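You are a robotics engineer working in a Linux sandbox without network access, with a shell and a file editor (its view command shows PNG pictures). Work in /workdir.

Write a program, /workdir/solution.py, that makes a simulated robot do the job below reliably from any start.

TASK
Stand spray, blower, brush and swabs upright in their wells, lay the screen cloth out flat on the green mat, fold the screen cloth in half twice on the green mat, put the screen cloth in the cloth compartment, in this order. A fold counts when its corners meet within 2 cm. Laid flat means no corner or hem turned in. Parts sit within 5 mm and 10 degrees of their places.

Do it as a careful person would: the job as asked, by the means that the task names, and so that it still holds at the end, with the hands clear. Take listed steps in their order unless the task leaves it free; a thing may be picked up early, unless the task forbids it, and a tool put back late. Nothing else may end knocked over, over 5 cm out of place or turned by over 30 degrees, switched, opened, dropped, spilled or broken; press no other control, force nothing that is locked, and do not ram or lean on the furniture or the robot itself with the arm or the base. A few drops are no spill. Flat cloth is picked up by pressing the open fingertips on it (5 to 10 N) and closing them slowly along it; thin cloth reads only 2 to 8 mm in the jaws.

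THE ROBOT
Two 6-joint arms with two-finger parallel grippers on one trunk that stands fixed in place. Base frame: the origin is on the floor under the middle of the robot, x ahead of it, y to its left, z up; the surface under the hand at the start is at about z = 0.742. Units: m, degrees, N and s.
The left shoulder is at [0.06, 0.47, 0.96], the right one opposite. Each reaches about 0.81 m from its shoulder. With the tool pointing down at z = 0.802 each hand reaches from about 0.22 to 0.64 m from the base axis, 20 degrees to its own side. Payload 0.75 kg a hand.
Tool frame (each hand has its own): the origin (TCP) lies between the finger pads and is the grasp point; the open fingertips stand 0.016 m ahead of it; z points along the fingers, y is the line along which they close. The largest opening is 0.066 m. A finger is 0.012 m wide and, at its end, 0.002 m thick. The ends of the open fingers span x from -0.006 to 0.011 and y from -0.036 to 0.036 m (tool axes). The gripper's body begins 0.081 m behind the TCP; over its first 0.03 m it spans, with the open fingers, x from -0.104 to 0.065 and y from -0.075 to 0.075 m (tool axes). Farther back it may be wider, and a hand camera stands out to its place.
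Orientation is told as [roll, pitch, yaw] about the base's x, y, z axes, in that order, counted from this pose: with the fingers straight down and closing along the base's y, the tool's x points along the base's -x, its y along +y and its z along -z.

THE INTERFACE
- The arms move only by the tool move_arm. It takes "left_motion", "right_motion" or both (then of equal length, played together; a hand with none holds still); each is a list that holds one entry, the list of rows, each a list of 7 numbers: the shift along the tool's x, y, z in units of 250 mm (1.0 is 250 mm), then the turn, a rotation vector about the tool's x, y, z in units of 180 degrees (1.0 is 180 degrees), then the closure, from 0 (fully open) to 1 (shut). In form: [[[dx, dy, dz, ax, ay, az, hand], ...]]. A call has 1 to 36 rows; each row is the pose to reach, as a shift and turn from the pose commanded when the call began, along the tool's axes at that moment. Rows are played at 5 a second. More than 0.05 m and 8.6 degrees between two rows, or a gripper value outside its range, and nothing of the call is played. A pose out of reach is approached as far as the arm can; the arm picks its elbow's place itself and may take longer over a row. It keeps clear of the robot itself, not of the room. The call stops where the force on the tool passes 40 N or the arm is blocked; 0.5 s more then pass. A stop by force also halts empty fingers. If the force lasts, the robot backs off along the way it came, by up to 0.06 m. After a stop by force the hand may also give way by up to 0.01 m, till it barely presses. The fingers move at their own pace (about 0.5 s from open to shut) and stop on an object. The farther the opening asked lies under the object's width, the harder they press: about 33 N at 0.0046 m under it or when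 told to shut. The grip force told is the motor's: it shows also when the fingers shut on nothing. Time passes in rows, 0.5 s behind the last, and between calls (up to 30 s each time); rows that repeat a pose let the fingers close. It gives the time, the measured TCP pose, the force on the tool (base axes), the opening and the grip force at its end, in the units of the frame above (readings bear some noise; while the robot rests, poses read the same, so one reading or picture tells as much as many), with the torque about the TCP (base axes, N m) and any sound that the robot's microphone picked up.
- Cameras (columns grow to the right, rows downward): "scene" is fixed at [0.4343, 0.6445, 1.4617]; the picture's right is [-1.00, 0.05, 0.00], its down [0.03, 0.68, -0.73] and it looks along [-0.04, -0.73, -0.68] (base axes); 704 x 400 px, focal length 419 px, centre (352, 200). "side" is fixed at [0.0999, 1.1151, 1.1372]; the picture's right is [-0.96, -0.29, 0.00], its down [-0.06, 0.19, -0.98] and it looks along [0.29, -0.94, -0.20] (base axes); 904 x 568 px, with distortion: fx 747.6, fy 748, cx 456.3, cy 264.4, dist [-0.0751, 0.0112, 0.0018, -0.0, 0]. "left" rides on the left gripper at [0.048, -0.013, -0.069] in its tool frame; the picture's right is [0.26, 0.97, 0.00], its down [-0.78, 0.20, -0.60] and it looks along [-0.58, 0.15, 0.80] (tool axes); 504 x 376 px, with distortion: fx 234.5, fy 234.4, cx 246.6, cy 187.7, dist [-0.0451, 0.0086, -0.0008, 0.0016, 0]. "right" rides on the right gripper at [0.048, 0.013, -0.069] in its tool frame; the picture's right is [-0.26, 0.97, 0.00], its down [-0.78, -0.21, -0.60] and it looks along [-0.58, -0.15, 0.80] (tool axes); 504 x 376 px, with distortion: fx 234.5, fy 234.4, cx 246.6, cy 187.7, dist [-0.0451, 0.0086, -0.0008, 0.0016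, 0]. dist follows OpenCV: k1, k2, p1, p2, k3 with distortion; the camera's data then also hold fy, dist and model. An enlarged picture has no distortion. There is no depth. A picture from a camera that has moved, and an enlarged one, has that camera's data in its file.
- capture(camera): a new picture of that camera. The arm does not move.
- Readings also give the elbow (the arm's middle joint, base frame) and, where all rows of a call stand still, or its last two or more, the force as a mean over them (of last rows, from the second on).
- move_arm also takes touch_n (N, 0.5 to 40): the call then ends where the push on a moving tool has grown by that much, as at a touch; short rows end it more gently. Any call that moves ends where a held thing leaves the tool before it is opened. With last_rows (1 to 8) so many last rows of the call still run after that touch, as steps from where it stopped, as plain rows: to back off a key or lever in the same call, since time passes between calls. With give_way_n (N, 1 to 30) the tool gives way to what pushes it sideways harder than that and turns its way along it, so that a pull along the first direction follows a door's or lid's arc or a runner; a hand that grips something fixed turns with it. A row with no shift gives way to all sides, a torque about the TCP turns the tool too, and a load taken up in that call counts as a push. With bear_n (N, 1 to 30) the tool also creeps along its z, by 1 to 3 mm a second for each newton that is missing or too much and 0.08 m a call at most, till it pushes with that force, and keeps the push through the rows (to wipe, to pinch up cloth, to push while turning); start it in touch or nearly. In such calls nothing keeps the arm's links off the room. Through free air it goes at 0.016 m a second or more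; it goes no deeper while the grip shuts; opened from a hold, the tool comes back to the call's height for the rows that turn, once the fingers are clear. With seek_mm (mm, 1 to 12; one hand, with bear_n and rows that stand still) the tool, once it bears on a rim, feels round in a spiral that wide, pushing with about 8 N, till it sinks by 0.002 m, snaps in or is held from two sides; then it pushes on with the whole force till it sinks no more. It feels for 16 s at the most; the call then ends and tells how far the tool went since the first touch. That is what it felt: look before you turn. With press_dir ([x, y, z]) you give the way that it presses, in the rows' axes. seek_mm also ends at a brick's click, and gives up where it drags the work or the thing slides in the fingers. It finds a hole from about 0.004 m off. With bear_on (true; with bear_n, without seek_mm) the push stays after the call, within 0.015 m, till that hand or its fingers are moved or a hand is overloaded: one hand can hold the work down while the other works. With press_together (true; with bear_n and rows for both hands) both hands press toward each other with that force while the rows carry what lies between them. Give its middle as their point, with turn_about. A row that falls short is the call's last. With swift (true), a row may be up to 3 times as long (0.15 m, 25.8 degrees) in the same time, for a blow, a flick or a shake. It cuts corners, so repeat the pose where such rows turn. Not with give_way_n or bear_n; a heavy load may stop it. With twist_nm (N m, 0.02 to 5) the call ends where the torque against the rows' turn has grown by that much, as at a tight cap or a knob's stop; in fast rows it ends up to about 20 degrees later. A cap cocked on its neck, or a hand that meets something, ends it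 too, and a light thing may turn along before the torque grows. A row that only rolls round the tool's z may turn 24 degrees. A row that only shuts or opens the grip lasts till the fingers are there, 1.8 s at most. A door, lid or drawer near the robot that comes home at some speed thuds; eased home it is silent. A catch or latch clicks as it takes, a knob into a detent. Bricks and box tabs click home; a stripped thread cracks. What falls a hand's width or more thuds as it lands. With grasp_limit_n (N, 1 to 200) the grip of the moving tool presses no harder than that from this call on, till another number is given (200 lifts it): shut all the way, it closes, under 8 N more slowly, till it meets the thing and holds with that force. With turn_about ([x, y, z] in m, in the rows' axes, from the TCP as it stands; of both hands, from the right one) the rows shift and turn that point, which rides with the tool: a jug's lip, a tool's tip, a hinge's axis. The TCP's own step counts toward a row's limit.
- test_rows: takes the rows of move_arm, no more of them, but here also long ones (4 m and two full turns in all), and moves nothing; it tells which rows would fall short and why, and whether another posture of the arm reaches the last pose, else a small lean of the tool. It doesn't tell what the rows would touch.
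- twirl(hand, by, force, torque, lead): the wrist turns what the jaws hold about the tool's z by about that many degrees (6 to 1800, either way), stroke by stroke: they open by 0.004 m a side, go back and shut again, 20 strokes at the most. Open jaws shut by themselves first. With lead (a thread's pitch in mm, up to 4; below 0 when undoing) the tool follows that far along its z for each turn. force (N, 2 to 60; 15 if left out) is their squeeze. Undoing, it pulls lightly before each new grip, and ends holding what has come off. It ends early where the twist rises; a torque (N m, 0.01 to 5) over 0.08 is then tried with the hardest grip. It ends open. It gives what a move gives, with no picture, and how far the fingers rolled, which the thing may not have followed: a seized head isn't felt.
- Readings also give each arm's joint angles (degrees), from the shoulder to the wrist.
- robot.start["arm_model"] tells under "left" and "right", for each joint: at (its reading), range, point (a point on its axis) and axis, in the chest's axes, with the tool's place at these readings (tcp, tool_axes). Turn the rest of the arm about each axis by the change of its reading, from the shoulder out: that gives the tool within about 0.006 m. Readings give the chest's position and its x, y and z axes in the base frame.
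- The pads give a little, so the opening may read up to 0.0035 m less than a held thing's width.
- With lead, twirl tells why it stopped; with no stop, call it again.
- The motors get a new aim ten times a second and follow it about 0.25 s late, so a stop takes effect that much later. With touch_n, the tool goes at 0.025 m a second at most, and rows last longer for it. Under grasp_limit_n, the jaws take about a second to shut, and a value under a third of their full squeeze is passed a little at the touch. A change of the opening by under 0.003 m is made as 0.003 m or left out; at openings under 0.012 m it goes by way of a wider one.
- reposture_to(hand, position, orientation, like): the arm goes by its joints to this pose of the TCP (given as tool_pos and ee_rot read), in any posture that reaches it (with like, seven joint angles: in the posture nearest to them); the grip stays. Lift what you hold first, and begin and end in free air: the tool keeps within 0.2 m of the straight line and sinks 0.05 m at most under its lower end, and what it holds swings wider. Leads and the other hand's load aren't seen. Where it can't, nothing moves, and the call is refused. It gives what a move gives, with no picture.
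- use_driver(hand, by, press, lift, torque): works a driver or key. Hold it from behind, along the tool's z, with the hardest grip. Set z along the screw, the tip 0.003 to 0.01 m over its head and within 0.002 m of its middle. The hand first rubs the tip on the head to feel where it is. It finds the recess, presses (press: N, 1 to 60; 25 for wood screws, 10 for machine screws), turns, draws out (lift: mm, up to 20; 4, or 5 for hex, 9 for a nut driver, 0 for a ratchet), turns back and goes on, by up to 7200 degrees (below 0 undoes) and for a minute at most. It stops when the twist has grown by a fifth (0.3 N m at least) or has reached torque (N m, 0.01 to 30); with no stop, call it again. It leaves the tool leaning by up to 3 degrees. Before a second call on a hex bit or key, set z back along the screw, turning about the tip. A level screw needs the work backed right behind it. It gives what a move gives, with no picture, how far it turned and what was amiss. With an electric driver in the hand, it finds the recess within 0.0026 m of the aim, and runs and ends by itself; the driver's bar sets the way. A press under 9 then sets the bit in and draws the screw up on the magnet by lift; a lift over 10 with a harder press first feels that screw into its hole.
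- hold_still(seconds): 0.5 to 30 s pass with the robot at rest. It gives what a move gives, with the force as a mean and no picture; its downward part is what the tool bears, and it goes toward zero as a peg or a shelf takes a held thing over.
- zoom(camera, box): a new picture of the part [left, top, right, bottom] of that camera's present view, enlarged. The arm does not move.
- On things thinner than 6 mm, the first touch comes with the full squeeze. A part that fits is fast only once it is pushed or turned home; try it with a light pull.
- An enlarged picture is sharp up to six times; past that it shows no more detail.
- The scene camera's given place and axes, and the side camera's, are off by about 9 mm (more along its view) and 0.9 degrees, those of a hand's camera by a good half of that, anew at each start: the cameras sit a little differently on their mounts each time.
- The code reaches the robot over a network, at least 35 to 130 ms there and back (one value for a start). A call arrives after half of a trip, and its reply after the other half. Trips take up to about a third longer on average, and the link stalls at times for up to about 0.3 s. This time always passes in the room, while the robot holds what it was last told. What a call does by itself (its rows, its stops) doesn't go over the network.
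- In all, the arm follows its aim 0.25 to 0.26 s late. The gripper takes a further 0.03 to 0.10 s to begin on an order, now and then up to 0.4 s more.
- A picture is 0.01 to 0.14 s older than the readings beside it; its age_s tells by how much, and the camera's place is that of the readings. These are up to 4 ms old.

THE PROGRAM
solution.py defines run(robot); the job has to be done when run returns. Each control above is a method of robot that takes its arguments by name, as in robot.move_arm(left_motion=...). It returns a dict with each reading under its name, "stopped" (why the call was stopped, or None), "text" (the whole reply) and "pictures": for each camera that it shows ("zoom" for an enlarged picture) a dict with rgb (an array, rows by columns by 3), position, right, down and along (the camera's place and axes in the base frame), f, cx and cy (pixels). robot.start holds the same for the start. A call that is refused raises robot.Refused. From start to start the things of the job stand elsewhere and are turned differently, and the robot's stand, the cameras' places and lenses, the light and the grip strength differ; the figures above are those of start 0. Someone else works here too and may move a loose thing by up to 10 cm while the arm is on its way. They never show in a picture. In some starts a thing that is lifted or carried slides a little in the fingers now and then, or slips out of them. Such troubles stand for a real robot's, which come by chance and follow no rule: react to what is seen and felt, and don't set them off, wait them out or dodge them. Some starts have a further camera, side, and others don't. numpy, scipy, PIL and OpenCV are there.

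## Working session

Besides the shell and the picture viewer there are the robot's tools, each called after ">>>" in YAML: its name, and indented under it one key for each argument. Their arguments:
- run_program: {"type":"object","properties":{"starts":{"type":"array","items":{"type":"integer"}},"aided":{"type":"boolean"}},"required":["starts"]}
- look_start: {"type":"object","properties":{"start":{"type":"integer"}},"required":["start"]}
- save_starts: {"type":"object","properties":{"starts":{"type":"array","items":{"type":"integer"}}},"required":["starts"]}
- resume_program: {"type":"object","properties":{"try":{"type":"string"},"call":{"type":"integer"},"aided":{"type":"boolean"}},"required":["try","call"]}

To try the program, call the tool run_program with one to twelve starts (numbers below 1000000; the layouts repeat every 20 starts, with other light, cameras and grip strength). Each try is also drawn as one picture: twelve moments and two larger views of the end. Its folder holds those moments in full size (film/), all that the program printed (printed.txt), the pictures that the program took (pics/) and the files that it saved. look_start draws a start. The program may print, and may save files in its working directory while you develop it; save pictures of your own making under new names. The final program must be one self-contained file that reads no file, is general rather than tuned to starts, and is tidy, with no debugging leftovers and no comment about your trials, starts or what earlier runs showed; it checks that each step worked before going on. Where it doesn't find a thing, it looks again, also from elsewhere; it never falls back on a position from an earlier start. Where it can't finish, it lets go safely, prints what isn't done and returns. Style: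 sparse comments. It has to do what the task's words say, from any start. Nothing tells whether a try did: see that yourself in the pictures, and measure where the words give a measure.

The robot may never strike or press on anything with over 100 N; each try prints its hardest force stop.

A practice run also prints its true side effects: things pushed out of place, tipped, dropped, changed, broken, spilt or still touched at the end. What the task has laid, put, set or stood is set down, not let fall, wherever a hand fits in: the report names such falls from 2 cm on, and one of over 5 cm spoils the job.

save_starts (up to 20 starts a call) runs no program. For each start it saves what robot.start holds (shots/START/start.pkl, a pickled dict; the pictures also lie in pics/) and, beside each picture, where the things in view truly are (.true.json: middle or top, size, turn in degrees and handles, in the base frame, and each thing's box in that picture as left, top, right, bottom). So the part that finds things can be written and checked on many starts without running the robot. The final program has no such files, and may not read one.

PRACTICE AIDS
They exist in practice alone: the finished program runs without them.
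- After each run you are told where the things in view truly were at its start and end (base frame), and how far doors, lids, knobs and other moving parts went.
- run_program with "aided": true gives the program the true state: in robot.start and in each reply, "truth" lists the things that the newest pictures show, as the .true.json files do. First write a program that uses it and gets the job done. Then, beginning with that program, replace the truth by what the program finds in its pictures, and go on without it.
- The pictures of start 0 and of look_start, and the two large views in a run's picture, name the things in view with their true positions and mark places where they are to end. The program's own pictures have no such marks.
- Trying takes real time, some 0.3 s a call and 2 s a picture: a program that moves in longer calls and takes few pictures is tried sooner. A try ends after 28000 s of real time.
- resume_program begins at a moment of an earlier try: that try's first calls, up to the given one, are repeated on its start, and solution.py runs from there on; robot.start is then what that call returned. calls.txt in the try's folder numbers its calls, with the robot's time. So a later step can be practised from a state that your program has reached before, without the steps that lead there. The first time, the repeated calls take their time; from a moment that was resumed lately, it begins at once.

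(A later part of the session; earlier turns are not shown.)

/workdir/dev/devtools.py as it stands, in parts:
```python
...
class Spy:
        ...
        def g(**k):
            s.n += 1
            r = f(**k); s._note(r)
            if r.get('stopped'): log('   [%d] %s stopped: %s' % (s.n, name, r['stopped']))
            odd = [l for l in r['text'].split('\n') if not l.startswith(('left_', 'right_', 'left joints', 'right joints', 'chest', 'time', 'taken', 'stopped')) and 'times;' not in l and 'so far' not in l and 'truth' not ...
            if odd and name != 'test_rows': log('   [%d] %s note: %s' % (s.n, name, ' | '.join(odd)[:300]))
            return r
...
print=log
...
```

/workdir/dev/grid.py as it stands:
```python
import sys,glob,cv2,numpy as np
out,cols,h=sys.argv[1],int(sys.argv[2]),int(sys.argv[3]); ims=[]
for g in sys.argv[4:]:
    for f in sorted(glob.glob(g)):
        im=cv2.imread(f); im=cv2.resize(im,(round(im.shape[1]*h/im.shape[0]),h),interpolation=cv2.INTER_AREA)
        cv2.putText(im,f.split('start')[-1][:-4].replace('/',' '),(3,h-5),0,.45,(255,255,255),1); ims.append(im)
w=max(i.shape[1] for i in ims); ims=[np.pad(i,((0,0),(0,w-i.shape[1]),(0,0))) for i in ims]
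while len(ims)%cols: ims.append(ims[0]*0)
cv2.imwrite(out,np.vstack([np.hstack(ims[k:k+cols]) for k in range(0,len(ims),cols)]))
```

```bash
cd /workdir && cat src/h_spread.py
```

```text
# ---------------------------------------------------------------- spreading the cloth

# The fingertips' x from the mat's middle and their height as the cloth hangs and as it is laid.
# It touches down on a shallow slope, so that its lower end trails and is not folded under.
AWAY = [(-0.1, 0.3), (-0.2, 0.262), (-0.06, 0.185), (0.085, 0.05), (0.115, 0.012)]
HOME = [(0.07, 0.285), (0.16, 0.25), (0.075, 0.203), (-0.06, 0.07)]
HOME_END = -0.1
SKIM = 0.004


def spans_hem(*holds):
    """Whether two holds are corners that lie a whole hem apart."""
    return all(isinstance(hold, Vertex) for hold in holds) and -0.02 < norm(holds[0].point - holds[1].point) - CLOTH < 0.016


class Lay:
    """The way of both hands as they hang the cloth up between them and lay it on the mat."""

    def __init__(self, mat, steps, y=0.022):
        self.frame, self.steps = Rectangle(mat.point([0, y]), mat.yaw, mat.size), steps
        self.way = unit(self.frame.axes[0] * (steps[-1][0] - steps[1][0]))

    def points(self, side, span):
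        return [at(self.frame.point([x, SIGN[side] * span / 2]), MAT_Z + height) for x, height in self.steps]

    def poses(self, arm, yaw, span):
        """The poses of one hand, with the yaw nearest to this one that it can have in them all."""
        for change in sorted(range(-180, 180, 15), key=abs):
            poses = [arm.reach(point, yaw + change, ahead=TIP) for point in self.points(arm.side, span)]
            if all(poses):
                return poses
        raise Lost


class Spreader:
    """Works the cloth out of its heap until it lies flat on the mat."""

    def __init__(self, fingers, mat):
        self.fingers, self.rig, self.mat = fingers, fingers.rig, mat
        self.around, self.trail, self.just_set, self.lays = mat.point([-0.1, 0.22]), None, False, 0
        self.smooth = False
        self.away, self.home = Lay(mat, AWAY, -mat.centre[1]), Lay(mat, HOME)

    def look(self):
        sheet = see_cloth(self.rig, self.around, [side for side in HANDS if side not in self.fingers.holding()])
        self.around = sheet.centre
        note("look", self.rig, sheet)
        return sheet

    def hanging(self, side):
        """How far the cloth hangs down from this hand, as the other hand sees it from low down."""
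        rig, tip, watcher = self.rig, self.fingers.tip(side), self.rig.arms[other_than(side)]
        out = watcher.outward(tip)
        rig.move(speed=0.22, **{watcher.side: (at(watcher.shoulder[:2] + 0.32 * towards(out), 0.86), facing(out, 28))})
        view, (aside, drop) = rig.look(watcher.side), np.mgrid[-0.08:0.08:0.003, 0.1:0.38:0.003]
        points = tip + aside[..., None] * at(towards(out + 90), 0) - drop[..., None] * UP
        parts = blobs(sample(yellowness(view), view.project(points), 0) > 0.5, 30)
        length = drop[parts[0]].max() + 0.005 if parts else 0.2
        log("hanging", round(length, 3), "true", round(tip[2] - true_corners(rig)[:, 2].min(), 3))
        return np.clip(length, 0.2, 0.365)

    def track(self, side, length=0.37):
        """The fingertips' places as one hand hangs the cloth up and draws it out."""
        top, end = np.array([0.45, -0.13 * SIGN[side]]), np.array([0.33, 0.305 * SIGN[side]])
        steps = (0, 0.41), (0, min(0.41, length + 0.012)), (0.33, length - 0.06), (0.93, 0.035), (1, 0.016)
        return [at(top + (end - top) * part, MAT_Z + height) for part, height in steps]

    def draw_out(self, sheet, corner):
        """Hangs the cloth up by a corner, or else by its middle, and draws it out. Gives whether it could."""
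        if corner:
            spots, inward = corner.spots(), corner.inward
        else:
            depth = cv2.distanceTransform(sheet.mask.astype(np.uint8), cv2.DIST_L2, 3)
            middle = sheet.grid.xy[np.unravel_index(depth.argmax(), depth.shape)]
            spots, inward = [(0, middle, way) for way in towards(np.arange(0, 180, 30)).T], None
        spot, choices = spots[0][1], []
        for side in HANDS:
            track = self.track(side)
            turn = 0 if inward is None else wrap(bearing(track[0] - track[-1]) - bearing(inward))
            keys = [(at(spot, 0.9), 0), (at((spot + track[0][:2]) / 2, 1.1), turn / 2)] + [(key, turn) for key in track]
            choices += [(side, grip, keys) for grip in self.fingers.grips(side, spots, keys)]
        if not choices:
            return False
        fingers, (side, grip, keys) = self.fingers, min(choices, key=lambda choice: choice[1].cost)
        self.lays = 0
        self.rig.park(other_than(side))
        fingers.pinch(sheet if corner else None, {side: grip}, height=0.002 if corner else 0.012)
        yaw = self.rig.arms[side].yaw(grip.pose)
        route, yaw = [fingers.pose(side, key, yaw + turn) for key, turn in keys[:3]], yaw + keys[-1][1]
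        for _ in range(2):
            self.around, self.trail = self.mat.point([-0.05, 0.12]), None
            fingers.carry(0.19, **{side: route})
            length = self.hanging(side)
            track = self.track(side, length)
            fingers.carry(0.17, **{side: [fingers.pose(side, key, yaw) for key in track[1:]]})
            self.trail = unit((track[0] - track[-1])[:2])
            self.around = track[-1][:2] + 0.6 * length * self.trail
            if length < 1.12 * CLOTH or self.widen(side):
                break
            self.rig.park(other_than(side))
            route = [fingers.pose(side, key, yaw) for key in (at(self.around, 1.1), track[0])]
        return True

    def swing(self, poses, turn, lay):
        """The routes that lift both hands from these poses, take them round by the turn and on through the lay."""
        half, routes = (tip_of(poses["left"]) - tip_of(poses["right"])) / 2, {}
        for side, arm in self.rig.arms.items():
            lifted = arm.above(poses[side], 0.06)
            rest = lay.poses(arm, arm.yaw(lifted) + turn, 2 * norm(half))
            position, axes = arm.line(lifted, rest[0], 2)[0]
            bulge = SIGN[side] * (1 - np.cos(np.radians(turn / 2))) * yawed(turn / 2) @ half
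            routes[side] = [lifted, arm.reach(position + bulge, arm.yaw((position, axes))) or (position, axes)] + rest
        return routes

    def pair_up(self, options, turn, lay):
        """The best grips with which the arms stay apart, or None. A hand without options keeps its hold."""
        arms = self.rig.arms
        for pair in sorted(itertools.product(*options.values()), key=lambda pair: sum(grip.cost for grip in pair))[:10]:
            grips = dict(zip(options, pair))
            poses = {side: grips[side].pose if side in grips else arm.goal for side, arm in arms.items()}
            with contextlib.suppress(Lost):
                routes = {side: [arms[side].above(poses[side], 0.12 * (side in grips)), poses[side]] + route
                          for side, route in self.swing(poses, turn, lay).items()}
                if self.rig.gaps(self.rig.paths(routes, 0.4)).min() > 0.006:
                    return grips
        return None

    def plan_lay(self, left, right, lay, held=None):
        """The cost, the grips and the turn that bring two holds on the cloth side by side; or None."""
        line = left.point - right.point
        turn, options = wrap(lay.frame.yaw + 90 - bearing(line)), {}
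        for side, spots in ("left", left.spots(-line)), ("right", right.spots(line)):
            if side != held:
                keys = [(point, turn) for point in lay.points(side, norm(line) - INSET)]
                options[side] = line[1] > -0.05 and self.fingers.grips(side, spots, keys)
                if not options[side]:
                    return None
        grips = self.pair_up(options, turn, lay)
        return grips and (abs(turn) / 60 + sum(grip.cost for grip in grips.values()), grips, turn)

    def hang_and_lay(self, turn, lay):
        """Hangs what both hands hold up between them at the first step, pulls it taut and carries it through the others."""
        fingers, arms = self.fingers, self.rig.arms
        self.around, self.trail = lay.frame.point([-0.02, 0]), None
        span = norm(fingers.tip("left") - fingers.tip("right"))
        routes = self.swing({side: arm.goal for side, arm in arms.items()}, turn, lay)
        fingers.carry(0.17, **{side: route[:3] for side, route in routes.items()})
        for _ in range(2):
            self.rig.press("right", 2, rows=15, way=-at(lay.frame.axes[1], 0))
            span, before = norm(fingers.tip("left") - fingers.tip("right")) - 0.002, span
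            if span < before + 0.035:
                break
        log("span", span, [arm.gap for arm in arms.values()])
        note("hung", self.rig)
        routes = {side: lay.poses(arms[side], arms[side].yaw(route[-1]), span) for side, route in routes.items()}
        fingers.carry(0.17, **{side: route[1:2] for side, route in routes.items()})
        fingers.carry(0.14, **{side: route[2:] for side, route in routes.items()})
        self.trail = -lay.way

    def set_flat(self):
        """Ends a lay towards the robot: the hem is set down pointing ahead, and the pleats are pulled open."""
        frame, way, routes = self.home.frame, self.home.way, {}
        for side, arm in self.rig.arms.items():
            spot = frame.point([HOME_END, frame.local(tip_of(arm.goal))[1]])
            axes = facing(frame.yaw + 90 + 180 * round((arm.yaw(arm.goal) - frame.yaw - 90) / 180))
            for pitch in range(30, -1, -3):
                routes[side] = [pitched(tipped(at(spot - way * back, MAT_Z + height), axes), way, degrees)
                                for back, height, degrees in ((0, 0.037, pitch), (0.02, 0.009, pitch), (0.02, 0.006, -4))]
                if all(map(arm.can, routes[side])):
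                    break
            else:
                raise Lost
        self.fingers.carry(0.07, **routes)
        self.fingers.rub({side: 0.065 * way + 0.009 * SIGN[side] * frame.axes[1] for side in HANDS},
                         np.minimum(np.arange(1, 11) / 5, 1) * PINCH, 4)
        self.just_set, self.smooth = True, False

    def pull_straight(self, sheet):
        """Slides the far corners out until the sides have their full length. Gives whether they were slack."""
        axes, poses, shifts = self.home.frame.axes, {}, {}
        near, far = ({side: sheet.nearest(sheet.centre + 0.2 * (way * axes[0] + SIGN[side] * axes[1])) for side in HANDS}
                     for way in (-1, 1))
        hem = near["left"].point - near["right"].point
        ahead = -left_of(unit(hem))
        slack = {side: near[side].point + (CLOTH + 2 * HALO) * ahead - far[side].point for side in HANDS}
        log("slack", norm(hem), slack)
        if abs(norm(hem) - CLOTH) > 0.02 or not 0.012 < max(map(norm, slack.values())) < 0.1:
            return False
        for side, arm in self.rig.arms.items():
            spot, shifts[side] = far[side].tip + 0.035 * unit(sheet.centre - far[side].tip), slack[side] + 0.012 * ahead
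            end = arm.level(at(spot + shifts[side], CLOTH_Z), arm.outward(spot))
            if end is None:
                return False
            poses[side] = tipped(at(spot, CLOTH_Z), end[1])
        self.fingers.approach(None, poses, 0.015, 0.002)
        self.fingers.rub(shifts, [0.015] * 10, 3)
        return True

    def smooth_corners(self, sheet):
        """Skims out over each corner, so that one which stands up is laid over, and presses it flat."""
        self.smooth = True
        for pair in sheet.corners():
            starts, ends = ({side: self.fingers.pose(side, at(corner + far * unit(sheet.centre - corner), CLOTH_Z), None)
                             for side, corner in zip(HANDS[::-1], pair)} for far in (0.05, 0.01))
            starts, ends = ({side: raised(pose, 0.006 * np.sin(np.radians(lean_of(pose)))) for side, pose in poses.items()}
                            for poses in (starts, ends))
            self.fingers.approach(None, starts, 0.008, SKIM)
            self.rig.move(speed=0.05, relax=False, **{side: raised(pose, SKIM) for side, pose in ends.items()})
            for side in HANDS:
                self.rig.press(side, 3, rows=4, bear_on=True)
            self.rig.lift(*HANDS, height=0.8)

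    def lag(self, sheet, point):
        """How far a point lies from the end that hung lowest. That end is a true corner, and not a fold."""
        return np.inf if self.trail is None else (sheet.outline @ self.trail).max() - point @ self.trail

    def lay_by_best(self, sheet, pairs, held=None):
        """Lays the cloth by the best of these pairs of holds, given as (cost, left one, right one)."""
        def plans():
            for cost, left, right in sorted(pairs, key=lambda pair: pair[0])[:60]:
                last = spans_hem(left, right) and (sheet.centre - right.point) @ left_of(left.point - right.point) < 0
                lay = self.home if last else self.away
                plan = self.plan_lay(left, right, lay, held)
                if plan:
                    log("  plan", round(cost + plan[0], 2), round(cost, 2), [(type(h).__name__, h.point, round(float(h.flaw), 2)) for h in (left, right)], "turn", round(plan[2]), last)
                    yield cost + plan[0], *plan[1:], lay

        plan = min(itertools.islice(plans(), 6), key=lambda plan: plan[0], default=None)
        if plan is None:
            return False
        _, grips, turn, lay = plan
        self.fingers.pinch(sheet, grips)
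        self.hang_and_lay(turn, lay)
        self.lays = self.lays + 1 if lay is self.away and not held else 0
        if lay is self.home:
            self.set_flat()
        return True

    def lay_by_hem(self, sheet, least=0.53):
        """Lays the cloth by two holds that seem to lie on one hem, if there are such and it is spread at least so far."""
        spread, pairs = sheet.area / CLOTH ** 2, []
        for left, right in itertools.permutations(sheet.holds() if spread > least else (), 2):
            line, ends = left.point - right.point, [hold for hold in (left, right) if isinstance(hold, Vertex)]
            if not (spans_hem(left, right) if len(ends) == 2 else 0.17 < norm(line) < CLOTH - 0.03 and self.lays < 3):
                continue
            trailing = any(self.lag(sheet, hold.point) < 0.065 for hold in (ends if spread > 0.68 else (left, right)))
            if trailing or spread > 0.76:
                sag = sheet.gap_to(np.linspace(left.point, right.point, 12)[2:-2]).max()
                if sag < 0.03:
                    cost = 2 * (left.flaw + right.flaw) + sag / 0.012 + abs(CLOTH - norm(line)) / 0.04 - trailing
                    pairs.append((cost, left, right))
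        return self.lay_by_best(sheet, pairs)

    def widen(self, held):
        """With a corner in hand, lays the cloth by a hem near the opposite corner, which bares a whole hem."""
        sheet, anchor = self.look(), Hold(self.fingers.tip(held)[:2])
        reach = norm(sheet.outline - anchor.point)
        log("widen", held, reach.max())
        pairs = []
        for hold in sheet.holds(0.015) if reach.max() > 1.06 * CLOTH else ():
            way = hold.point - sheet.outline[reach.argmax()]
            if abs(norm(way) - 0.095) < 0.035 and isinstance(hold, Hold):
                cost = abs(norm(way) - 0.09) / 0.02 + 2 * hold.flaw - norm(hold.point - anchor.point) / 0.03
                pairs.append((cost, *(anchor, hold)[::SIGN[held]]))
        if not self.lay_by_best(sheet, pairs, held):
            return False
        self.fingers.release(*HANDS)
        self.lay_by_hem(self.look(), 0.42)
        return True

    def step(self, sheet):
        """One move that brings the cloth nearer to lying flat. After misses it tries other holds."""
        misses, just_set, self.just_set = self.fingers.misses, self.just_set, False
        if just_set and sheet.area > 0.76 * CLOTH ** 2 and self.pull_straight(sheet):
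            return
        if misses < 2 and self.lay_by_hem(sheet):
            return
        if self.trail is None:
            corners = [(v.flaw - 4 * norm(v.point - sheet.centre), v) for v in sheet.vertices if v.flaw < CLEAN]
        else:
            corners = [(v.flaw + self.lag(sheet, v.tip) / 0.025, v) for v in sheet.vertices if self.lag(sheet, v.tip) < 0.06]
        corners = [v for _, v in sorted(corners, key=lambda corner: corner[0])][max(0, misses - 1):]
        log("draw", self.trail, misses, [(v.point, round(v.flaw, 2)) for v in corners])
        any(self.draw_out(sheet, corner) for corner in corners + [None])
```

```bash
cd /workdir && cat src/i_folds.py src/z_run.py
```

```text
# ---------------------------------------------------------------- folding and stowing the cloth

HALF = CLOTH / 2
ROUNDS = 40
# How far the sides of a flat cloth may be off in length and in straightness.
FLAT = (0.012, 0.0105)
CLOTH_STEPS = ["lay the cloth out flat", "fold it once", "fold it a second time", "put it in its compartment"]
FOLD = [(0.0, 0.157), (0.07, 0.147), (0.02, 0.122), (-0.087, 0.04), (-0.127, 0.012)]
# In a thinner grip only one of the two layers is pleated, and it comes down so far ahead of the other.
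TWO_PLEATS = 0.0043
LAG = 0.017
# In a thicker grip the lower layer is held by its very edge only.
ROLLED_UP = 0.0075
TOP_PINCH = 0.037
# The fingertips' y from the case's middle and their height as the packet is drawn over the wall.
OVER_THE_WALL = [(0.21, 0.03), (0.15, 0.047), (0.09, 0.047), (0.03, 0.04)]
# With the fingers pointing ahead like this the bottom layer does the pulling, and the others ride on it.
DRAG_PITCH = -27


class Folder(Spreader):
    """Spreads the cloth, folds it from far to near and from right to left, and draws it into the case."""

    def __init__(self, fingers, mat, packer):
        super().__init__(fingers, mat)
        self.packer, self.done, self.tolerance, self.fold = packer, 0, np.array(FLAT), Lay(mat, FOLD)

    def lies_as(self, sheet, depth, width, within):
        """Whether the cloth lies on the mat, about square to it, as a rectangle of this size."""
        log("misfit", depth, width, np.round(sheet.misfit(depth, width), 4), round(sheet.box.yaw, 1))
        return ((np.array(sheet.misfit(depth, width)) < within).all() and abs(sheet.box.yaw) < 15
                and (abs(self.mat.local(sheet.outline)) < self.mat.size / 2 + HALO).all())

    def fold_first(self, sheet):
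        """Pinches the cloth up at the middles of its sides, so that it hangs doubled, and lays it down so."""
        options, turn = {}, self.fold.frame.yaw - sheet.box.yaw
        for side, (near, far) in zip(HANDS[::-1], sheet.corners().swapaxes(0, 1)):
            middle = (near + far) / 2 - SIGN[side] * 0.014 * sheet.box.axes[1]
            options[side] = self.fingers.grips(side, [(0, middle, unit(far - near))], (), (0,))
        grips = self.pair_up(options, turn, self.fold)
        if grips is None:
            return self.step(sheet)
        self.fingers.pinch(sheet, grips, 0.04, tries=1)
        self.done = 2
        self.hang_and_lay(turn, self.fold)

    def fold_second(self, strip):
        """Scoops up the right end and carries it over onto the left one, where it unrolls ahead of the fingers."""
        fingers, (start, end) = self.fingers, strip.corners().mean(0)
        way = unit(end - start)
        self.rig.park("left")
        fingers.scoop(strip, start + HALO * way, way, 3)
        if self.rig.arms["right"].gap > ROLLED_UP:
            raise Lost
        self.done, self.around, self.trail = 3, end - HALF / 2 * way, unit([1, 1])
        tip, yaw, uneven = fingers.tip("right")[:2], bearing(way) - 90, self.rig.arms["right"].gap < TWO_PLEATS
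        inset = (tip - start) @ way
        length = norm(end - start) - 2 * inset - uneven * LAG
        note("scooped", self.rig, pts=around(at(tip, 0.76), 0.09))
        arc = [at(tip + (way * length + 0.005 * left_of(way)) * (1 - np.cos(angle)) / 2, MAT_Z + 0.018 + 0.062 * np.sin(angle))
               for angle in np.radians([25, 50, 75, 100, 125, 150, 180])]
        fingers.carry(0.1, right=[fingers.pose("right", point, yaw) for point in arc])
        self.rig.jaws({"right": 0.022}, rows=3)
        self.rig.move(speed=0.08, right=[fingers.pose("right", arc[-1] + at(way * (inset + far), high), yaw)
                                         for far, high in ((0.004, 0.01), (0.034, 0.08))])
        note("flipped", self.rig, pts=around(at(self.around, 0.75), 0.1))
        if uneven:
            self.draw_top(end, way, 0.021 * way - 0.007 * left_of(way))

    def draw_top(self, end, way, shift):
        """Pinches up the top layer alone near the packet's open end, moves it, and rubs the pleat open again."""
        fingers = self.fingers
        grips = fingers.grips("right", [(0, end - 0.062 * way - 0.024 * left_of(way), way)], (), (0,))
        if grips:
            fingers.pinch(None, {"right": grips[0]}, TOP_PINCH, 0.008)
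            note("pinched", self.rig, pts=around(at(self.around, 0.75), 0.1))
            moved, yaw = fingers.tip("right") + at(shift, 0), bearing(way) - 90
            fingers.carry(0.05, right=[fingers.pose("right", point, yaw) for point in (moved, at(moved, MAT_Z + 0.008))])
            note("moved", self.rig, pts=around(at(self.around, 0.75), 0.1))
            fingers.rub({"right": 0 * way}, np.linspace(0, TOP_PINCH + 0.004, 8)[1:], 4)
            self.rig.lift("right")
            note("evened", self.rig, pts=around(at(self.around, 0.75), 0.1))

    def stow(self, packet):
        """Scoops the packet up by its fold and draws it low over the case's wall. Gives whether it lies inside."""
        fingers, packer = self.fingers, self.packer
        packer.find_case()
        fingers.obstacles = packer.obstacles(None)
        case, (start, end) = packer.case, packet.corners().mean(0)
        way = unit(end - start)
        fingers.scoop(packet, start + HALO * way, way, 9)
        tip = fingers.tip("right")
        last = HALF / 2 - 0.003 - (end - tip[:2]) @ way
        note("scooped", self.rig, pts=around(fingers.tip("right"), 0.1))
        self.around, self.trail = case.point(COMPARTMENT), None
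        track = [at(case.point([COMPARTMENT[0] + 0.006, y]), FLOOR_Z + height)
                 for y, height in OVER_THE_WALL + [(last, 0.03), (last, 0.018)]]
        route = [tipped(point, facing(case.yaw + 90, DRAG_PITCH, -90)) for point in [at(tip, FLOOR_Z + 0.016)] + track]
        fingers.carry(0.08, right=route[:1])
        fingers.carry(0.08, right=route[1:])
        note("inside", self.rig, pts=around(at(self.around, 0.76), 0.1))
        fingers.release("right", opening=0.035)
        view = packer.find_case()
        packet = sheet_in([view, self.rig.look("scene")], FLOOR_Z + 0.007)
        packer.confirm(view)
        if packet is None:
            return False
        packet.views = [view, view]
        note("stowed", self.rig, packet)
        log("off", packer.case.local(packet.box.centre) - COMPARTMENT, packet.box.yaw - packer.case.yaw, packet.misfit(HALF, HALF))
        return (abs(packer.case.local(packet.outline) - COMPARTMENT).max() < COMPARTMENT_SIZE / 2
                and abs(packet.box.size - HALF).max() < 0.025)

    def work(self):
        for _ in range(ROUNDS):
            sheet = self.look()
            with contextlib.suppress(Lost):
                if self.done == 3 and self.lies_as(sheet, HALF, HALF, 0.03):
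                    if self.stow(sheet):
                        return
                elif self.done == 2 and self.lies_as(sheet, HALF, CLOTH, 0.025):
                    self.fold_second(sheet)
                elif not self.smooth and self.lies_as(sheet, CLOTH, CLOTH, (self.tolerance[0], 0.022)):
                    self.smooth_corners(sheet)
                elif self.lies_as(sheet, CLOTH, CLOTH, self.tolerance):
                    self.done = 1
                    self.fold_first(sheet)
                else:
                    self.done = 0
                    if max(sheet.misfit(CLOTH, CLOTH)) < 0.03:
                        self.tolerance = np.minimum(self.tolerance + 0.002, 1.5 * np.array(FLAT))
                    self.step(sheet)
            self.fingers.put_down()
        raise GiveUp("the cloth could not be folded")
# ---------------------------------------------------------------- the job

def withdraw(rig):
    rig.lift(*HANDS, height=TRAVEL_Z)
    rig.park()


def run(robot):
    rig, items, packer, folder = Rig(robot), kit(), None, None
    try:
        mat = calibrate(rig)
        packer = Packer(rig, mat, items)
        packer.find_case()
        for item in items:
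            packer.pack(item)
        packer.heap = packer.heap[:0]
        withdraw(rig)
        folder = Folder(Fingers(rig, packer.obstacles(None)), mat, packer)
        folder.work()
        print("The kit is packed.")
    except Exception as trouble:
        log(traceback.format_exc())
        undone = [f"stand the {item.name} in its well" for item in items if not item.packed]
        undone += CLOTH_STEPS[folder.done if folder else 0:]
        print(f"Stopped: {str(trouble) or type(trouble).__name__}. Not done: {', '.join(undone)}.")
        if packer and packer.held:
            packer.set_down(packer.loose()[0])
        elif folder:
            folder.fingers.put_down()
    withdraw(rig)
```

```bash
cd /workdir && cat src/g_fingers.py src/e_sheet.py
```

```text
# ---------------------------------------------------------------- taking and putting down cloth

PINCH = 0.043
PINCH_FORCE = 7
EMPTY = 0.0006
SIGN = {"left": 1, "right": -1}

Grip = namedtuple("Grip", "cost pose way")


def other_than(side):
    return HANDS[side == "left"]


def tipped(point, axes):
    """The pose with the fingertips at this point."""
    return point - TIP * axes[:, 2], axes


def pitched(pose, way, degrees):
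    """The pose turned about its fingertips, so that they point more to this way."""
    return tipped(tip_of(pose), rotation(np.radians(-degrees) * at(left_of(way), 0)) @ pose[1])


class Fingers:
    """The two hands as they take, carry and put down cloth."""

    def __init__(self, rig, obstacles):
        self.rig, self.arms, self.obstacles = rig, rig.arms, obstacles
        self.misses = 0

    def holding(self):
        return [side for side in HANDS if self.arms[side].closure > 0.9]

    def tip(self, side):
        return tip_of(self.arms[side].pose)

    def pose(self, side, point, yaw):
        pose = self.arms[side].reach(point, yaw, ahead=TIP)
        if pose is None:
            raise Lost
        return pose

    def grips(self, side, spots, keys=(), swings=(0, 20, -20)):
        """Grips at these spots from which the keys, as (point, turn), can be reached; the best first."""
        arm, grips = self.arms[side], []
        for (cost, middle, way), swing, turn in itertools.product(spots, swings, (90, -90)):
            closing = bearing(way) + swing
            pose = arm.level(at(middle, CLOTH_Z), closing + turn)
            if pose is None or middle[0] < 0.262 or room([pose, raised(pose, 0.05)], PINCH, self.obstacles) < 0.006:
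                continue
            route = [pose, arm.reach(pose[0] + 0.12 * UP, closing + turn)]
            route += [arm.reach(key, closing + turn + more, ahead=TIP) for key, more in keys]
            if all(route):
                rolls = np.array([wrap(arm.yaw(step) - arm.outward(step[0])) for step in route])
                if abs(np.diff(rolls)).max() < 170:
                    grips.append(Grip(cost + abs(swing) / 10 + lean_of(pose) / 20 + abs(rolls).max() / 120, pose, towards(closing)))
        return sorted(grips, key=lambda grip: grip.cost)

    def approach(self, sheet, poses, opening, height, reach=0.01):
        """Checks from close by where the cloth is, and brings the open fingers down to this height over the poses."""
        rig, over = self.rig, {side: self.arms[side].above(pose, 0.12) for side, pose in poses.items()}
        closures = dict.fromkeys(poses, 1 - opening / JAW)
        if rig.move(speed=0.22, closures=closures, **over):
            rig.park(*poses)
            if rig.move(speed=0.22, closures=closures, **over):
                raise Lost
        if sheet:
            poses = {side: (pose[0] + at(sheet.shift_in(rig.look(side), tip_of(pose)[:2], reach), 0), pose[1])
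                     for side, pose in poses.items()}
        stopped = rig.move(speed=0.14, **{side: raised(pose, height + 0.02) for side, pose in poses.items()})
        rig.settle(*poses, within=0.0015)
        log("  settled", [(s, ((a.pose[0] - a.goal[0]) * 1000).round(1), np.degrees(a.joints - a.wanted).round(1), a.aim_known) for s, a in self.arms.items() if s in poses])
        if stopped or any(norm(self.arms[side].pose[0] - self.arms[side].goal[0]) > 0.008 for side in poses):
            raise Lost
        rig.move(speed=0.06, relax=False, **{side: raised(pose, height) for side, pose in poses.items()})

    def pinch(self, sheet, grips, opening=PINCH, height=0.002, tries=3):
        """Presses the open fingertips on the cloth and closes them. A hand that misses tries again farther in."""
        self.misses += 1
        for attempt in range(tries):
            self.approach(sheet, {side: (grip.pose[0] + at(grip.way, 0) * 0.004 * attempt, grip.pose[1])
                                  for side, grip in grips.items()}, opening, height, 0.03 if attempt else 0.01)
            for side in grips:
                self.rig.press(side, PINCH_FORCE, bear_on=True)
            for side in grips:
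                for rows in (6, 2, 2):
                    if not self.rig.press(side, PINCH_FORCE, 0.0, rows=rows):
                        break
            goals = {side: self.arms[side].goal for side in grips}
            for lift in (0.004, 0.018):
                self.rig.move(speed=0.06, **{side: raised(goal, lift) for side, goal in goals.items()})
            log("pinched", [(side, self.arms[side].gap) for side in grips])
            grips = {side: grip for side, grip in grips.items() if self.arms[side].gap < EMPTY}
            if not grips:
                self.misses = 0
                return
        raise Lost

    def scoop(self, sheet, edge, way, tilt, opening=0.036):
        """Takes all layers at an edge with the right hand: one finger stays on them while the other sweeps in."""
        arm = self.arms["right"]
        pose = arm.level(at(edge + way * (opening / 2 - 0.006), CLOTH_Z), bearing(way) - 90)
        if pose is None:
            raise Lost
        self.approach(sheet, {"right": pitched(pose, way, tilt)}, opening, 0.002)
        if self.rub({"right": way * opening / 2}, np.linspace(opening, 0, 9)[1:], PINCH_FORCE):
            self.rig.press("right", PINCH_FORCE, 0.0, rows=2)
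        self.carry(0.06, right=[raised(arm.goal, 0.004), raised(arm.goal, 0.014)])
        log("scooped", arm.gap, (self.tip("right")[:2] - edge) @ way)

    def carry(self, speed, **routes):
        stopped = self.rig.move(speed=speed, **routes)
        if stopped or any(self.arms[side].gap < EMPTY for side in routes):
            raise Lost

    def rub(self, shifts, openings, force):
        """Presses each hand on the mat and slides it by its shift, through these openings. Gives the reason of a stop."""
        plans = {}
        for side, shift in shifts.items():
            arm = self.arms[side]
            self.rig.press(side, force, bear_on=True)
            plans[side] = [(arm.inverse(arm.aim[0] + at(shift, 0) * row / len(openings), arm.aim[1], arm.wanted), 1 - opening / JAW)
                           for row, opening in enumerate(openings, 1)]
        aside = {"press_dir": (-UP @ arm.aim[1]).tolist()} if len(shifts) == 1 else {}
        stopped = self.rig.send(plans, bear_n=force, **aside)
        for side in shifts:
            arm = self.arms[side]
            arm.aim = (at(arm.aim[0], arm.forward(arm.joints)[0][2]), arm.aim[1])
            arm.goal, arm.wanted, arm.aim_known = arm.pose, arm.joints, False
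        return stopped

    def release(self, *sides, opening=0.03):
        if sides:
            self.rig.jaws(dict.fromkeys(sides, opening), rows=3)
            self.rig.lift(*sides)

    def put_down(self):
        """Lays down whatever still hangs from a hand, and lifts both hands clear."""
        self.release(*[side for side in self.holding() if self.arms[side].gap < EMPTY])
        sides = self.holding()
        high = [side for side in sides if self.tip(side)[2] > MAT_Z + 0.04]
        if len(sides) == 1 and high:
            self.rig.park(other_than(sides[0]))
        routes = {side: self.arms[side].reach(np.array([0.45, SIGN[side] * 0.12 - 0.05, MAT_Z + 0.015]),
                                              self.arms[side].yaw(self.arms[side].goal), ahead=TIP) for side in high}
        if routes and all(routes.values()):
            self.rig.move(**routes)
        self.release(*sides)
        self.rig.lift(*HANDS)
# ---------------------------------------------------------------- seeing the cloth

CLOTH = 0.294
CLOTH_Z = MAT_Z + 0.001
# How far outside the hem its outline is seen.
HALO = 0.0025
CLEAN = 1.0
# A pinch leaves a crease that would turn a corner up, so it is made this far along a hem, and just inside it.
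DEEP = 0.0445
INSET = 0.0175


def yellowness(view):
    """Above 0.5 on the cloth, in its shadows and its sheen too."""
    _, red, blue = view.colours(0.6)
    hue, logs = (red > -0.05) & (red < 0.6), view.logs(0.6)
    chroma, sure = np.exp(logs[0]) - np.exp(logs[2]), hue & (red - blue > 1.0)
    level = np.median(chroma[sure]) if sure.sum() > 50 else np.inf
    return hue * np.maximum((red - blue) / 2.0, 1.2 * chroma / level).clip(0, 1)


class Hold:
    """A place on the cloth's outline, with the way into the cloth."""

    def __init__(self, point, inward=None, flaw=0.0):
        self.point, self.inward, self.flaw = point, inward, flaw

    def spots(self, toward=None):
        return [] if self.inward is None else [(0.0, self.point + 0.007 * self.inward, self.inward)]


class Vertex:
    """A convex bend of the cloth's outline, with the two edges that leave it. Their first few points are skipped."""

    def __init__(self, outline, index, skip=4):
        self.tip = outline[index]
        self.edges, anchors, runs = [], [], []
        for way in (-1, 1):
            points = outline[(index + way * np.arange(skip, len(outline) // 2)) % len(outline)]
            middle = points[:16].mean(0)
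            along = np.linalg.svd(points[:16] - middle)[2][0]
            along *= np.sign(along @ (middle - self.tip))
            reach = (points - self.tip) @ along
            astray = abs((points - middle) @ left_of(along)) > 0.004 + 0.1 * reach
            self.edges.append(along)
            anchors.append(middle)
            runs.append(reach[np.argmax(np.r_[astray[1:], True])])
        self.inward = unit(sum(self.edges))
        self.angle = np.degrees(np.arccos(np.clip(self.edges[0] @ self.edges[1], -1, 1)))
        normals = left_of(np.array(self.edges))
        self.normals = normals * np.sign(normals @ self.inward)[:, None]
        self.point = self.tip
        if 50 < self.angle < 130:
            self.point = np.linalg.solve(self.normals, (self.normals * anchors).sum(1))
        self.blunt = norm(self.point - self.tip)
        self.flaw = abs(self.angle - 90) / 25 + self.blunt / (0.02 + 0.00125 * skip) + max(0.0, 1 - min(runs) / 0.09)

    def spots(self, toward=None):
        """Places to pinch, as (cost, middle, way of closing); the best closes across the way to the other hand."""
        return [(0.0 if toward is None else 4 * abs(edge @ unit(toward)), self.point + DEEP * edge + INSET * normal, edge)
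                for edge, normal in zip(self.edges, self.normals)]


class Sheet:
    """The cloth's outline on the table."""

    def __init__(self, grid, mask, z):
        cells = max(cv2.findContours(mask.astype(np.uint8), cv2.RETR_EXTERNAL, cv2.CHAIN_APPROX_NONE)[0], key=len)
        rough = gaussian_filter(grid.points(cells[:, 0]), (1.2, 0), mode="wrap")
        rough = np.vstack([rough, rough[:1]])
        length = np.r_[0, np.cumsum(norm(np.diff(rough, axis=0)))]
        outline = np.stack([np.interp(np.arange(0, length[-1], 0.002), length, c) for c in rough.T], -1)
        area = (left_of(outline) * np.roll(outline, -1, 0)).sum() / 2
        self.grid, self.mask, self.z = grid, mask, z
        self.outline, self.area = outline[::1 if area > 0 else -1], abs(area)
        self.centre = grid.xy[mask].mean(0)
        self.box = Rectangle.around(self.outline)
        self.normals = left_of(unit(np.roll(self.outline, -4, 0) - np.roll(self.outline, 4, 0)))
        self.bend, peaks = self.bends(10, 28)
        self.vertices = [Vertex(self.outline, k) for k in peaks]
        for k in self.bends(30, 55)[1] if self.area > 0.6 * CLOTH ** 2 else ():
            blunt = Vertex(self.outline, k, 14)
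            others = [v for v in self.vertices if norm(v.tip - blunt.tip) > 0.035]
            if blunt.flaw < CLEAN and all(v in others or v.flaw >= CLEAN for v in self.vertices):
                blunt.flaw = (blunt.flaw + CLEAN) / 2
                self.vertices = others + [blunt]

    def bends(self, reach, least):
        """How much the outline turns within so many points of each, and where it does so most."""
        before = self.outline - np.roll(self.outline, reach, 0)
        after = np.roll(before, -reach, 0)
        bend = np.degrees(np.arctan2((left_of(before) * after).sum(1), (before * after).sum(1)))
        return bend, np.flatnonzero((bend > least) & (bend == np.max([np.roll(bend, k) for k in range(-reach, reach + 1)], 0)))

    def nearest(self, point):
        return min(self.vertices, key=lambda v: norm(v.point - point))

    def holds(self, clear=0.045):
        """The clean corners, and places on smooth stretches of the outline."""
        smooth = (abs(self.bend) < 20) & self.covers(self.outline + 0.032 * self.normals)
        for vertex in self.vertices:
            smooth &= norm(self.outline - vertex.tip) > (clear if vertex.angle < 130 else 0.7 * clear)
        return [v for v in self.vertices if v.flaw < CLEAN] + [
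            Hold(self.outline[k], self.normals[k], CLEAN + abs(self.bend[k]) / 40) for k in np.flatnonzero(smooth)[::5]]

    def covers(self, points):
        return sample(np.float32(self.mask), self.grid.cells(points), 0) > 0.5

    def shift_in(self, view, spot, reach):
        """How far the outline near a spot lies from where it was, by a closer view."""
        near = (norm(self.outline - spot) < 0.07) & view.shows(np.c_[self.outline, np.full(len(self.outline), self.z)])
        tries = np.mgrid[-reach:reach + 1e-4:0.001, -reach:reach + 1e-4:0.001].reshape(2, -1).T
        yellow = cv2.GaussianBlur(np.float32(yellowness(view) > 0.5), (0, 0), 1.5)
        inner, outer = (self.outline[near] + tries[:, None] + step * self.normals[near] for step in (0.0025, -0.0025))
        inner, outer = (sample(yellow, view.project(np.dstack([xy, np.full(xy.shape[:2], self.z)])), 0) for xy in (inner, outer))
        rating = (inner - outer).sum(1) / (near.sum() + 3) - 0.12 * norm(tries) / reach
        log("shift", tries[rating.argmax()], round(rating.max(), 2), near.sum())
        if rating.max() < 0.22:
            raise Lost
        return tries[rating.argmax()]

    def gap_to(self, points):
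        return norm(np.asarray(points)[..., None, :] - self.outline).min(-1)

    def corners(self):
        """Where straight lines through its sides meet, as [near, far][right, left]; or None."""
        local, half, lines = self.box.local(self.outline), self.box.size / 2, []
        for axis, sign in itertools.product((0, 1), (-1, 1)):
            side = local[(sign * local[:, axis] > half[axis] - 0.03) & (abs(local[:, 1 - axis]) < half[1 - axis] - 0.032)]
            if len(side) < 20:
                return None
            slope, offset = np.polyfit(side[:, 1 - axis], side[:, axis], 1)
            lines.append(np.r_[np.roll([1, -slope], axis), offset])
        return self.box.point([[np.linalg.solve([a[:2], b[:2]], [a[2], b[2]]) for b in lines[2:]] for a in lines[:2]])

    def misfit(self, depth, width):
        """How far it is from a full rectangle of this size along x and y: by its sides' lengths, and by their bends."""
        corners = self.corners()
        if corners is None:
            return np.inf, np.inf
        ring = corners.reshape(4, 2)[[0, 2, 3, 1]]
        lengths = norm(np.roll(ring, -1, 0) - ring) - 2 * HALO - (depth, width, depth, width)
        rim = np.linspace(ring, np.roll(ring, -1, 0), 100).reshape(-1, 2)
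        gaps = norm(rim[:, None] - self.outline)
        return abs(lengths).max(), max(gaps.min(0).max(), gaps.min(1).max())


def sheet_in(views, z):
    """The cloth where all hand cameras that see a place show it, or None. The scene camera fills in the rest."""
    grid = Raster((0.12, -0.75), (0.85, 0.55), 0.0015)
    points = np.dstack([grid.xy, np.full(grid.shape, z)])[::3, ::3]
    yellow = np.array([grid.warp(view, yellowness(view), z) > 0.5 for view in views])
    shown = np.array([cv2.resize(view.shows(points).astype(np.uint8), grid.shape[::-1]) > 0 for view in views[:-1]])
    mask = np.where(shown.any(0), (yellow[:-1] | ~shown).all(0), yellow.any(0))
    parts = blobs(morph(mask, cv2.MORPH_CLOSE, 5), 1000)
    return Sheet(grid, parts[0], z) if parts else None


def see_cloth(rig, around, sides=HANDS, distance=0.48, z=CLOTH_Z):
    """Looks at the cloth with these hands, and again from elsewhere if it is not where it was thought."""
    for elsewhere in ((0.38, 0.15), (0.45, -0.15), (0.42, -0.4), (0.55, 0.2), (0.42, 0.0)):
        rig.lift(*sides, height=0.9)
        rig.move(speed=0.22, closures=dict.fromkeys(sides, 0.0),
                 **{side: rig.vantage(side, at(around, z), distance) for side in sides})
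        region = at(around, z) + 0.25 * np.array(list(itertools.product((-1, 1), (-1, 1), (0,))))
        views = [rig.look(side) for side in sides] + [rig.look_at("scene", region, 1.0)]
        sheet = sheet_in(views, z)
        if sheet and norm(sheet.centre - around) < 0.13:
            sheet.views = views
            return sheet
        around = sheet.centre if sheet else np.array(elsewhere)
    raise GiveUp("the cloth was not found")
```

```bash
cd /workdir && ls runs/128_start125 | head -100; cat runs/128_start125/log.txt | grep -n "misfit\|look\|slack" | tail -60
```

```text
cal.ckpt
calls.txt
film
film.png
items.ckpt
log.txt
n01_hover_spray.png
n02_held_spray.png
n04_hover_spray.png
n05_held_spray.png
n06_held_spray.png
n07_well_spray.png
n09_seated_spray.png
n10_hover_blower.png
n11_held_blower.png
n13_hover_blower.png
n14_held_blower.png
n15_held_blower.png
n16_well_blower.png
n18_seated_blower.png
n19_hover_brush.png
n20_held_brush.png
n22_hover_brush.png
n23_held_brush.png
n24_held_brush.png
n25_well_brush.png
n27_seated_brush.png
n28_hover_swabs.png
n29_held_swabs.png
n31_hover_swabs.png
n32_held_swabs.png
n33_held_swabs.png
n34_well_swabs.png
n36_seated_swabs.png
n37_look.pkl
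n37_look.png
n38_look.pkl
n38_look.png
n39_look.pkl
n39_look.png
n40_look.pkl
n40_look.png
n41_look.pkl
n41_look.png
n42_look.pkl
n42_look.png
n43_hung.png
n44_look.pkl
n44_look.png
n45_hung.png
n46_look.pkl
n46_look.png
n47_hung.png
n48_look.pkl
n48_look.png
n49_look.pkl
n49_look.png
n50_hung.png
n51_look.pkl
n51_look.png
n52_look.pkl
n52_look.png
n53_hung.png
n54_look.pkl
n54_look.png
n55_look.pkl
n55_look.png
n56_hung.png
n57_look.pkl
n57_look.png
n58_look.pkl
n58_look.png
n59_hung.png
n60_look.pkl
n60_look.png
n61_look.pkl
n61_look.png
n62_look.pkl
n62_look.png
n63_hung.png
n64_look.pkl
n64_look.png
n65_look.pkl
n65_look.png
n66_look.pkl
n66_look.png
n67_hung.png
n68_look.pkl
n68_look.png
n69_look.pkl
n69_look.png
n70_hung.png
pics
printed.txt
solution.py
82:n37_look c 229 t 395.3 w 441 [[0.288, 0.214, 0.741], [0.345, 0.133, 0.741], [0.463, 0.035, 0.743], [0.346, 0.149, 0.782]] 0.2  [0.0656, 0.0656] ('area 0.175', [0.086, 0.257])
83:misfit 0.294 0.294 [inf inf] 31.8
84:misfit 0.294 0.294 [inf inf] 31.8
90:n38_look c 251 t 443.7 w 546 [[0.367, -0.007, 0.743], [0.466, 0.032, 0.75], [0.276, 0.206, 0.741], [0.286, 0.203, 0.741]] 0.44  [0.0656, 0.0656] ('area 0.443', [0.154, 0.309])
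91:misfit 0.294 0.294 [0.171 0.03 ] 21.1
92:misfit 0.294 0.294 [0.171 0.03 ] 21.1
98:n39_look c 273 t 484.9 w 632 [[0.312, -0.303, 0.743], [0.34, -0.228, 0.744], [0.31, -0.121, 0.748], [0.329, -0.119, 0.743]] 0.39  [0.0656, 0.066] ('area 0.387', [0.18, 0.274])
99:misfit 0.294 0.294 [0.164 0.034] -37.5
100:misfit 0.294 0.294 [0.164 0.034] -37.5
106:n40_look c 296 t 536.0 w 744 [[0.362, 0.014, 0.743], [0.502, 0.073, 0.761], [0.318, 0.23, 0.741], [0.332, 0.237, 0.741]] 0.39  [0.066, 0.066] ('area 0.385', [0.159, 0.307])
107:misfit 0.294 0.294 [inf inf] 35.5
108:misfit 0.294 0.294 [inf inf] 35.5
114:n41_look c 321 t 581.6 w 840 [[0.319, -0.301, 0.743], [0.415, -0.094, 0.745], [0.413, 0.049, 0.743], [0.319, -0.093, 0.765]] 0.39  [0.066, 0.066] ('area 0.383', [0.13, 0.375])
115:misfit 0.294 0.294 [0.191 0.042] -18.9
116:misfit 0.294 0.294 [0.191 0.042] -18.9
122:n42_look c 340 t 622.6 w 939 [[0.4, -0.052, 0.754], [0.392, 0.146, 0.742], [0.308, 0.311, 0.741], [0.356, 0.142, 0.741]] 0.39  [0.0027, 0.066] ('area 0.348', [0.145, 0.338])
136:n44_look c 363 t 667.2 w 1059 [[0.5, -0.209, 0.744], [0.495, -0.036, 0.744], [0.559, 0.155, 0.741], [0.391, 0.039, 0.759]] 0.58  [0.066, 0.0656] ('area 0.582', [0.26, 0.291])
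148:n46_look c 389 t 732.8 w 1219 [[0.561, -0.121, 0.747], [0.381, -0.107, 0.743], [0.33, 0.152, 0.741], [0.591, 0.132, 0.762]] 0.82  [0.066, 0.066] ('area 0.828', [0.27, 0.291])
149:misfit 0.294 0.294 [0.051 0.023] 3.6
150:misfit 0.294 0.294 [0.051 0.023] 3.6
163:n48_look c 421 t 786.7 w 1343 [[0.572, -0.243, 0.743], [0.293, -0.229, 0.743], [0.279, 0.052, 0.743], [0.558, 0.048, 0.743]] 0.97 FLAT sides [-3, -15, -13, -15] z [1, 1, 1, 1] top 15 [0.0656, 0.066] ('area 0.995', [0.296, 0.3])
164:misfit 0.294 0.294 [0.011 0.013] 0.0
167:n49_look c 450 t 826.6 w 1385 [[0.588, -0.221, 0.743], [0.312, -0.205, 0.743], [0.293, 0.074, 0.743], [0.568, 0.05, 0.743]] 1.0 FLAT sides [-22, -18, -14, -18] z [1, 1, 1, 1] top 11 [0.066, 0.066] ('area 1.004', [0.302, 0.297])
168:misfit 0.294 0.294 [0.005 0.02 ] 0.2
169:slack 0.29562210403420836 {'left': array([-0.   ,  0.006]), 'right': array([0.008, 0.003])}
182:n51_look c 481 t 884.6 w 1495 [[0.569, -0.247, 0.743], [0.293, -0.229, 0.743], [0.279, 0.052, 0.743], [0.569, 0.04, 0.743]] 0.99 FLAT sides [-7, -17, -13, -4] z [1, 1, 1, 1] top 13 [0.066, 0.066] ('area 1.006', [0.3, 0.299])
183:misfit 0.294 0.294 [0.007 0.012] -0.2
186:n52_look c 511 t 926.7 w 1543 [[0.584, -0.225, 0.743], [0.309, -0.201, 0.743], [0.3, 0.079, 0.743], [0.571, 0.046, 0.743]] 0.99 FLAT sides [-23, -18, -14, -21] z [1, 1, 1, 1] top 11 [0.066, 0.0656] ('area 1.004', [0.302, 0.297])
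187:misfit 0.294 0.294 [0.005 0.02 ] -1.2
188:slack 0.2970613195750814 {'left': array([-0.005,  0.001]), 'right': array([ 0.008, -0.002])}
203:n54_look c 544 t 985.9 w 1689 [[0.568, -0.249, 0.743], [0.293, -0.228, 0.743], [0.281, 0.053, 0.743], [0.555, 0.02, 0.743]] 0.99 FLAT sides [-25, -18, -13, -18] z [1, 1, 1, 1] top 11 [0.0656, 0.0656] ('area 1.002', [0.299, 0.299])
204:misfit 0.294 0.294 [0.006 0.021] -0.5
207:n55_look c 569 t 1020.8 w 1741 [[0.572, -0.24, 0.743], [0.298, -0.215, 0.743], [0.291, 0.067, 0.743], [0.561, 0.03, 0.743]] 0.99 FLAT sides [-24, -19, -12, -21] z [1, 1, 1, 1] top 9 [0.0656, 0.0656] ('area 1.006', [0.301, 0.299])
208:misfit 0.294 0.294 [0.006 0.02 ] -1.5
209:slack 0.2989983850843709 {'left': array([0.003, 0.009]), 'right': array([ 0.007, -0.004])}
222:n57_look c 600 t 1073.6 w 1875 [[0.571, -0.247, 0.743], [0.294, -0.23, 0.743], [0.28, 0.051, 0.743], [0.554, 0.022, 0.743]] 0.98 FLAT sides [-24, -16, -13, -18] z [1, 1, 1, 1] top 10 [0.066, 0.066] ('area 1.007', [0.3, 0.3])
223:misfit 0.294 0.294 [0.005 0.02 ] 0.0
226:n58_look c 625 t 1108.5 w 1930 [[0.589, -0.227, 0.743], [0.314, -0.203, 0.743], [0.305, 0.077, 0.743], [0.577, 0.044, 0.743]] 1.0 FLAT sides [-23, -18, -14, -20] z [1, 1, 1, 1] top 10 [0.066, 0.066] ('area 1.005', [0.302, 0.298])
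227:misfit 0.294 0.294 [0.005 0.02 ] -1.2
228:slack 0.2970729017669166 {'left': array([-0.003,  0.   ]), 'right': array([ 0.007, -0.003])}
241:n60_look c 656 t 1161.7 w 2097 [[0.531, -0.238, 0.743], [0.294, -0.229, 0.743], [0.278, 0.051, 0.743], [0.501, 0.031, 0.743]] 0.84  [0.066, 0.066] ('area 0.847', [0.255, 0.308])
242:misfit 0.294 0.294 [0.055 0.02 ] 0.0
243:misfit 0.294 0.294 [0.055 0.02 ] 0.0
244:slack 0.2961477475081998 {'left': array([0.059, 0.   ]), 'right': array([ 0.047, -0.01 ])}
246:n61_look c 671 t 1183.1 w 2137 [[0.583, -0.245, 0.743], [0.307, -0.227, 0.743], [0.294, 0.054, 0.743], [0.565, 0.023, 0.743]] 0.99 FLAT sides [-25, -17, -13, -21] z [1, 1, 1, 1] top 10 [0.066, 0.066] ('area 1.002', [0.301, 0.297])
247:misfit 0.294 0.294 [0.005 0.019] -0.8
250:n62_look c 697 t 1219.1 w 2202 [[0.597, -0.229, 0.743], [0.321, -0.206, 0.743], [0.312, 0.076, 0.743], [0.583, 0.041, 0.743]] 1.0 FLAT sides [-24, -17, -12, -21] z [1, 1, 1, 1] top 9 [0.066, 0.066] ('area 1.007', [0.301, 0.299])
251:misfit 0.294 0.294 [0.005 0.02 ] -1.6
265:n64_look c 729 t 1273.5 w 2362 [[0.572, -0.248, 0.743], [0.294, -0.23, 0.743], [0.28, 0.051, 0.743], [0.555, 0.022, 0.743]] 0.99 FLAT sides [-23, -15, -13, -17] z [1, 1, 1, 1] top 10 [0.0656, 0.066] ('area 1.006', [0.302, 0.298])
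266:misfit 0.294 0.294 [0.006 0.02 ] -0.1
269:n65_look c 759 t 1315.2 w 2425 [[0.582, -0.232, 0.743], [0.306, -0.21, 0.743], [0.296, 0.072, 0.743], [0.57, 0.04, 0.743]] 0.99 FLAT sides [-22, -17, -12, -18] z [1, 1, 1, 1] top 10 [0.066, 0.066] ('area 1.008', [0.302, 0.299])
270:misfit 0.294 0.294 [0.006 0.02 ] -1.0
271:slack 0.2975324188227258 {'left': array([0.029, 0.002]), 'right': array([ 0.006, -0.001])}
273:n66_look c 773 t 1334.7 w 2461 [[0.595, -0.235, 0.743], [0.321, -0.192, 0.743], [0.338, 0.09, 0.743], [0.604, 0.033, 0.743]] 0.99 FLAT sides [-26, -17, -11, -22] z [1, 1, 1, 1] top 10 [0.066, 0.0656] ('area 1.001', [0.301, 0.299])
274:misfit 0.294 0.294 [0.008 0.019] -6.5
287:n68_look c 803 t 1386.6 w 2611 [[0.571, -0.249, 0.743], [0.292, -0.232, 0.743], [0.28, 0.051, 0.743], [0.555, 0.021, 0.743]] 1.0 FLAT sides [-24, -14, -11, -17] z [1, 1, 1, 1] top 10 [0.066, 0.066] ('area 1.008', [0.301, 0.301])
288:misfit 0.294 0.294 [0.005 0.02 ] -0.3
291:n69_look c 831 t 1425.4 w 2666 [[0.584, -0.23, 0.743], [0.307, -0.209, 0.743], [0.3, 0.074, 0.743], [0.574, 0.04, 0.743]] 0.99 FLAT sides [-24, -16, -11, -18] z [1, 1, 1, 1] top 11 [0.066, 0.0653] ('area 1.010', [0.302, 0.299])
292:misfit 0.294 0.294 [0.005 0.02 ] -1.3
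293:slack 0.29858626097380897 {'left': array([0.001, 0.008]), 'right': array([ 0.005, -0.005])}
```

```bash
cd /workdir && python3 dev/grid.py /tmp/g.png 2 450 runs/128_start125/n46_look.png runs/128_start125/n48_look.png runs/128_start125/n49_look.png runs/128_start125/n51_look.png runs/128_start125/n52_look.png runs/128_start125/n54_look.png; python3 -c "
from PIL import Image; print(Image.open('/tmp/g.png').size, Image.open('/workdir/runs/128_start125/n48_look.png').size)"
```

```text
(1064, 1350) (520, 440)
```

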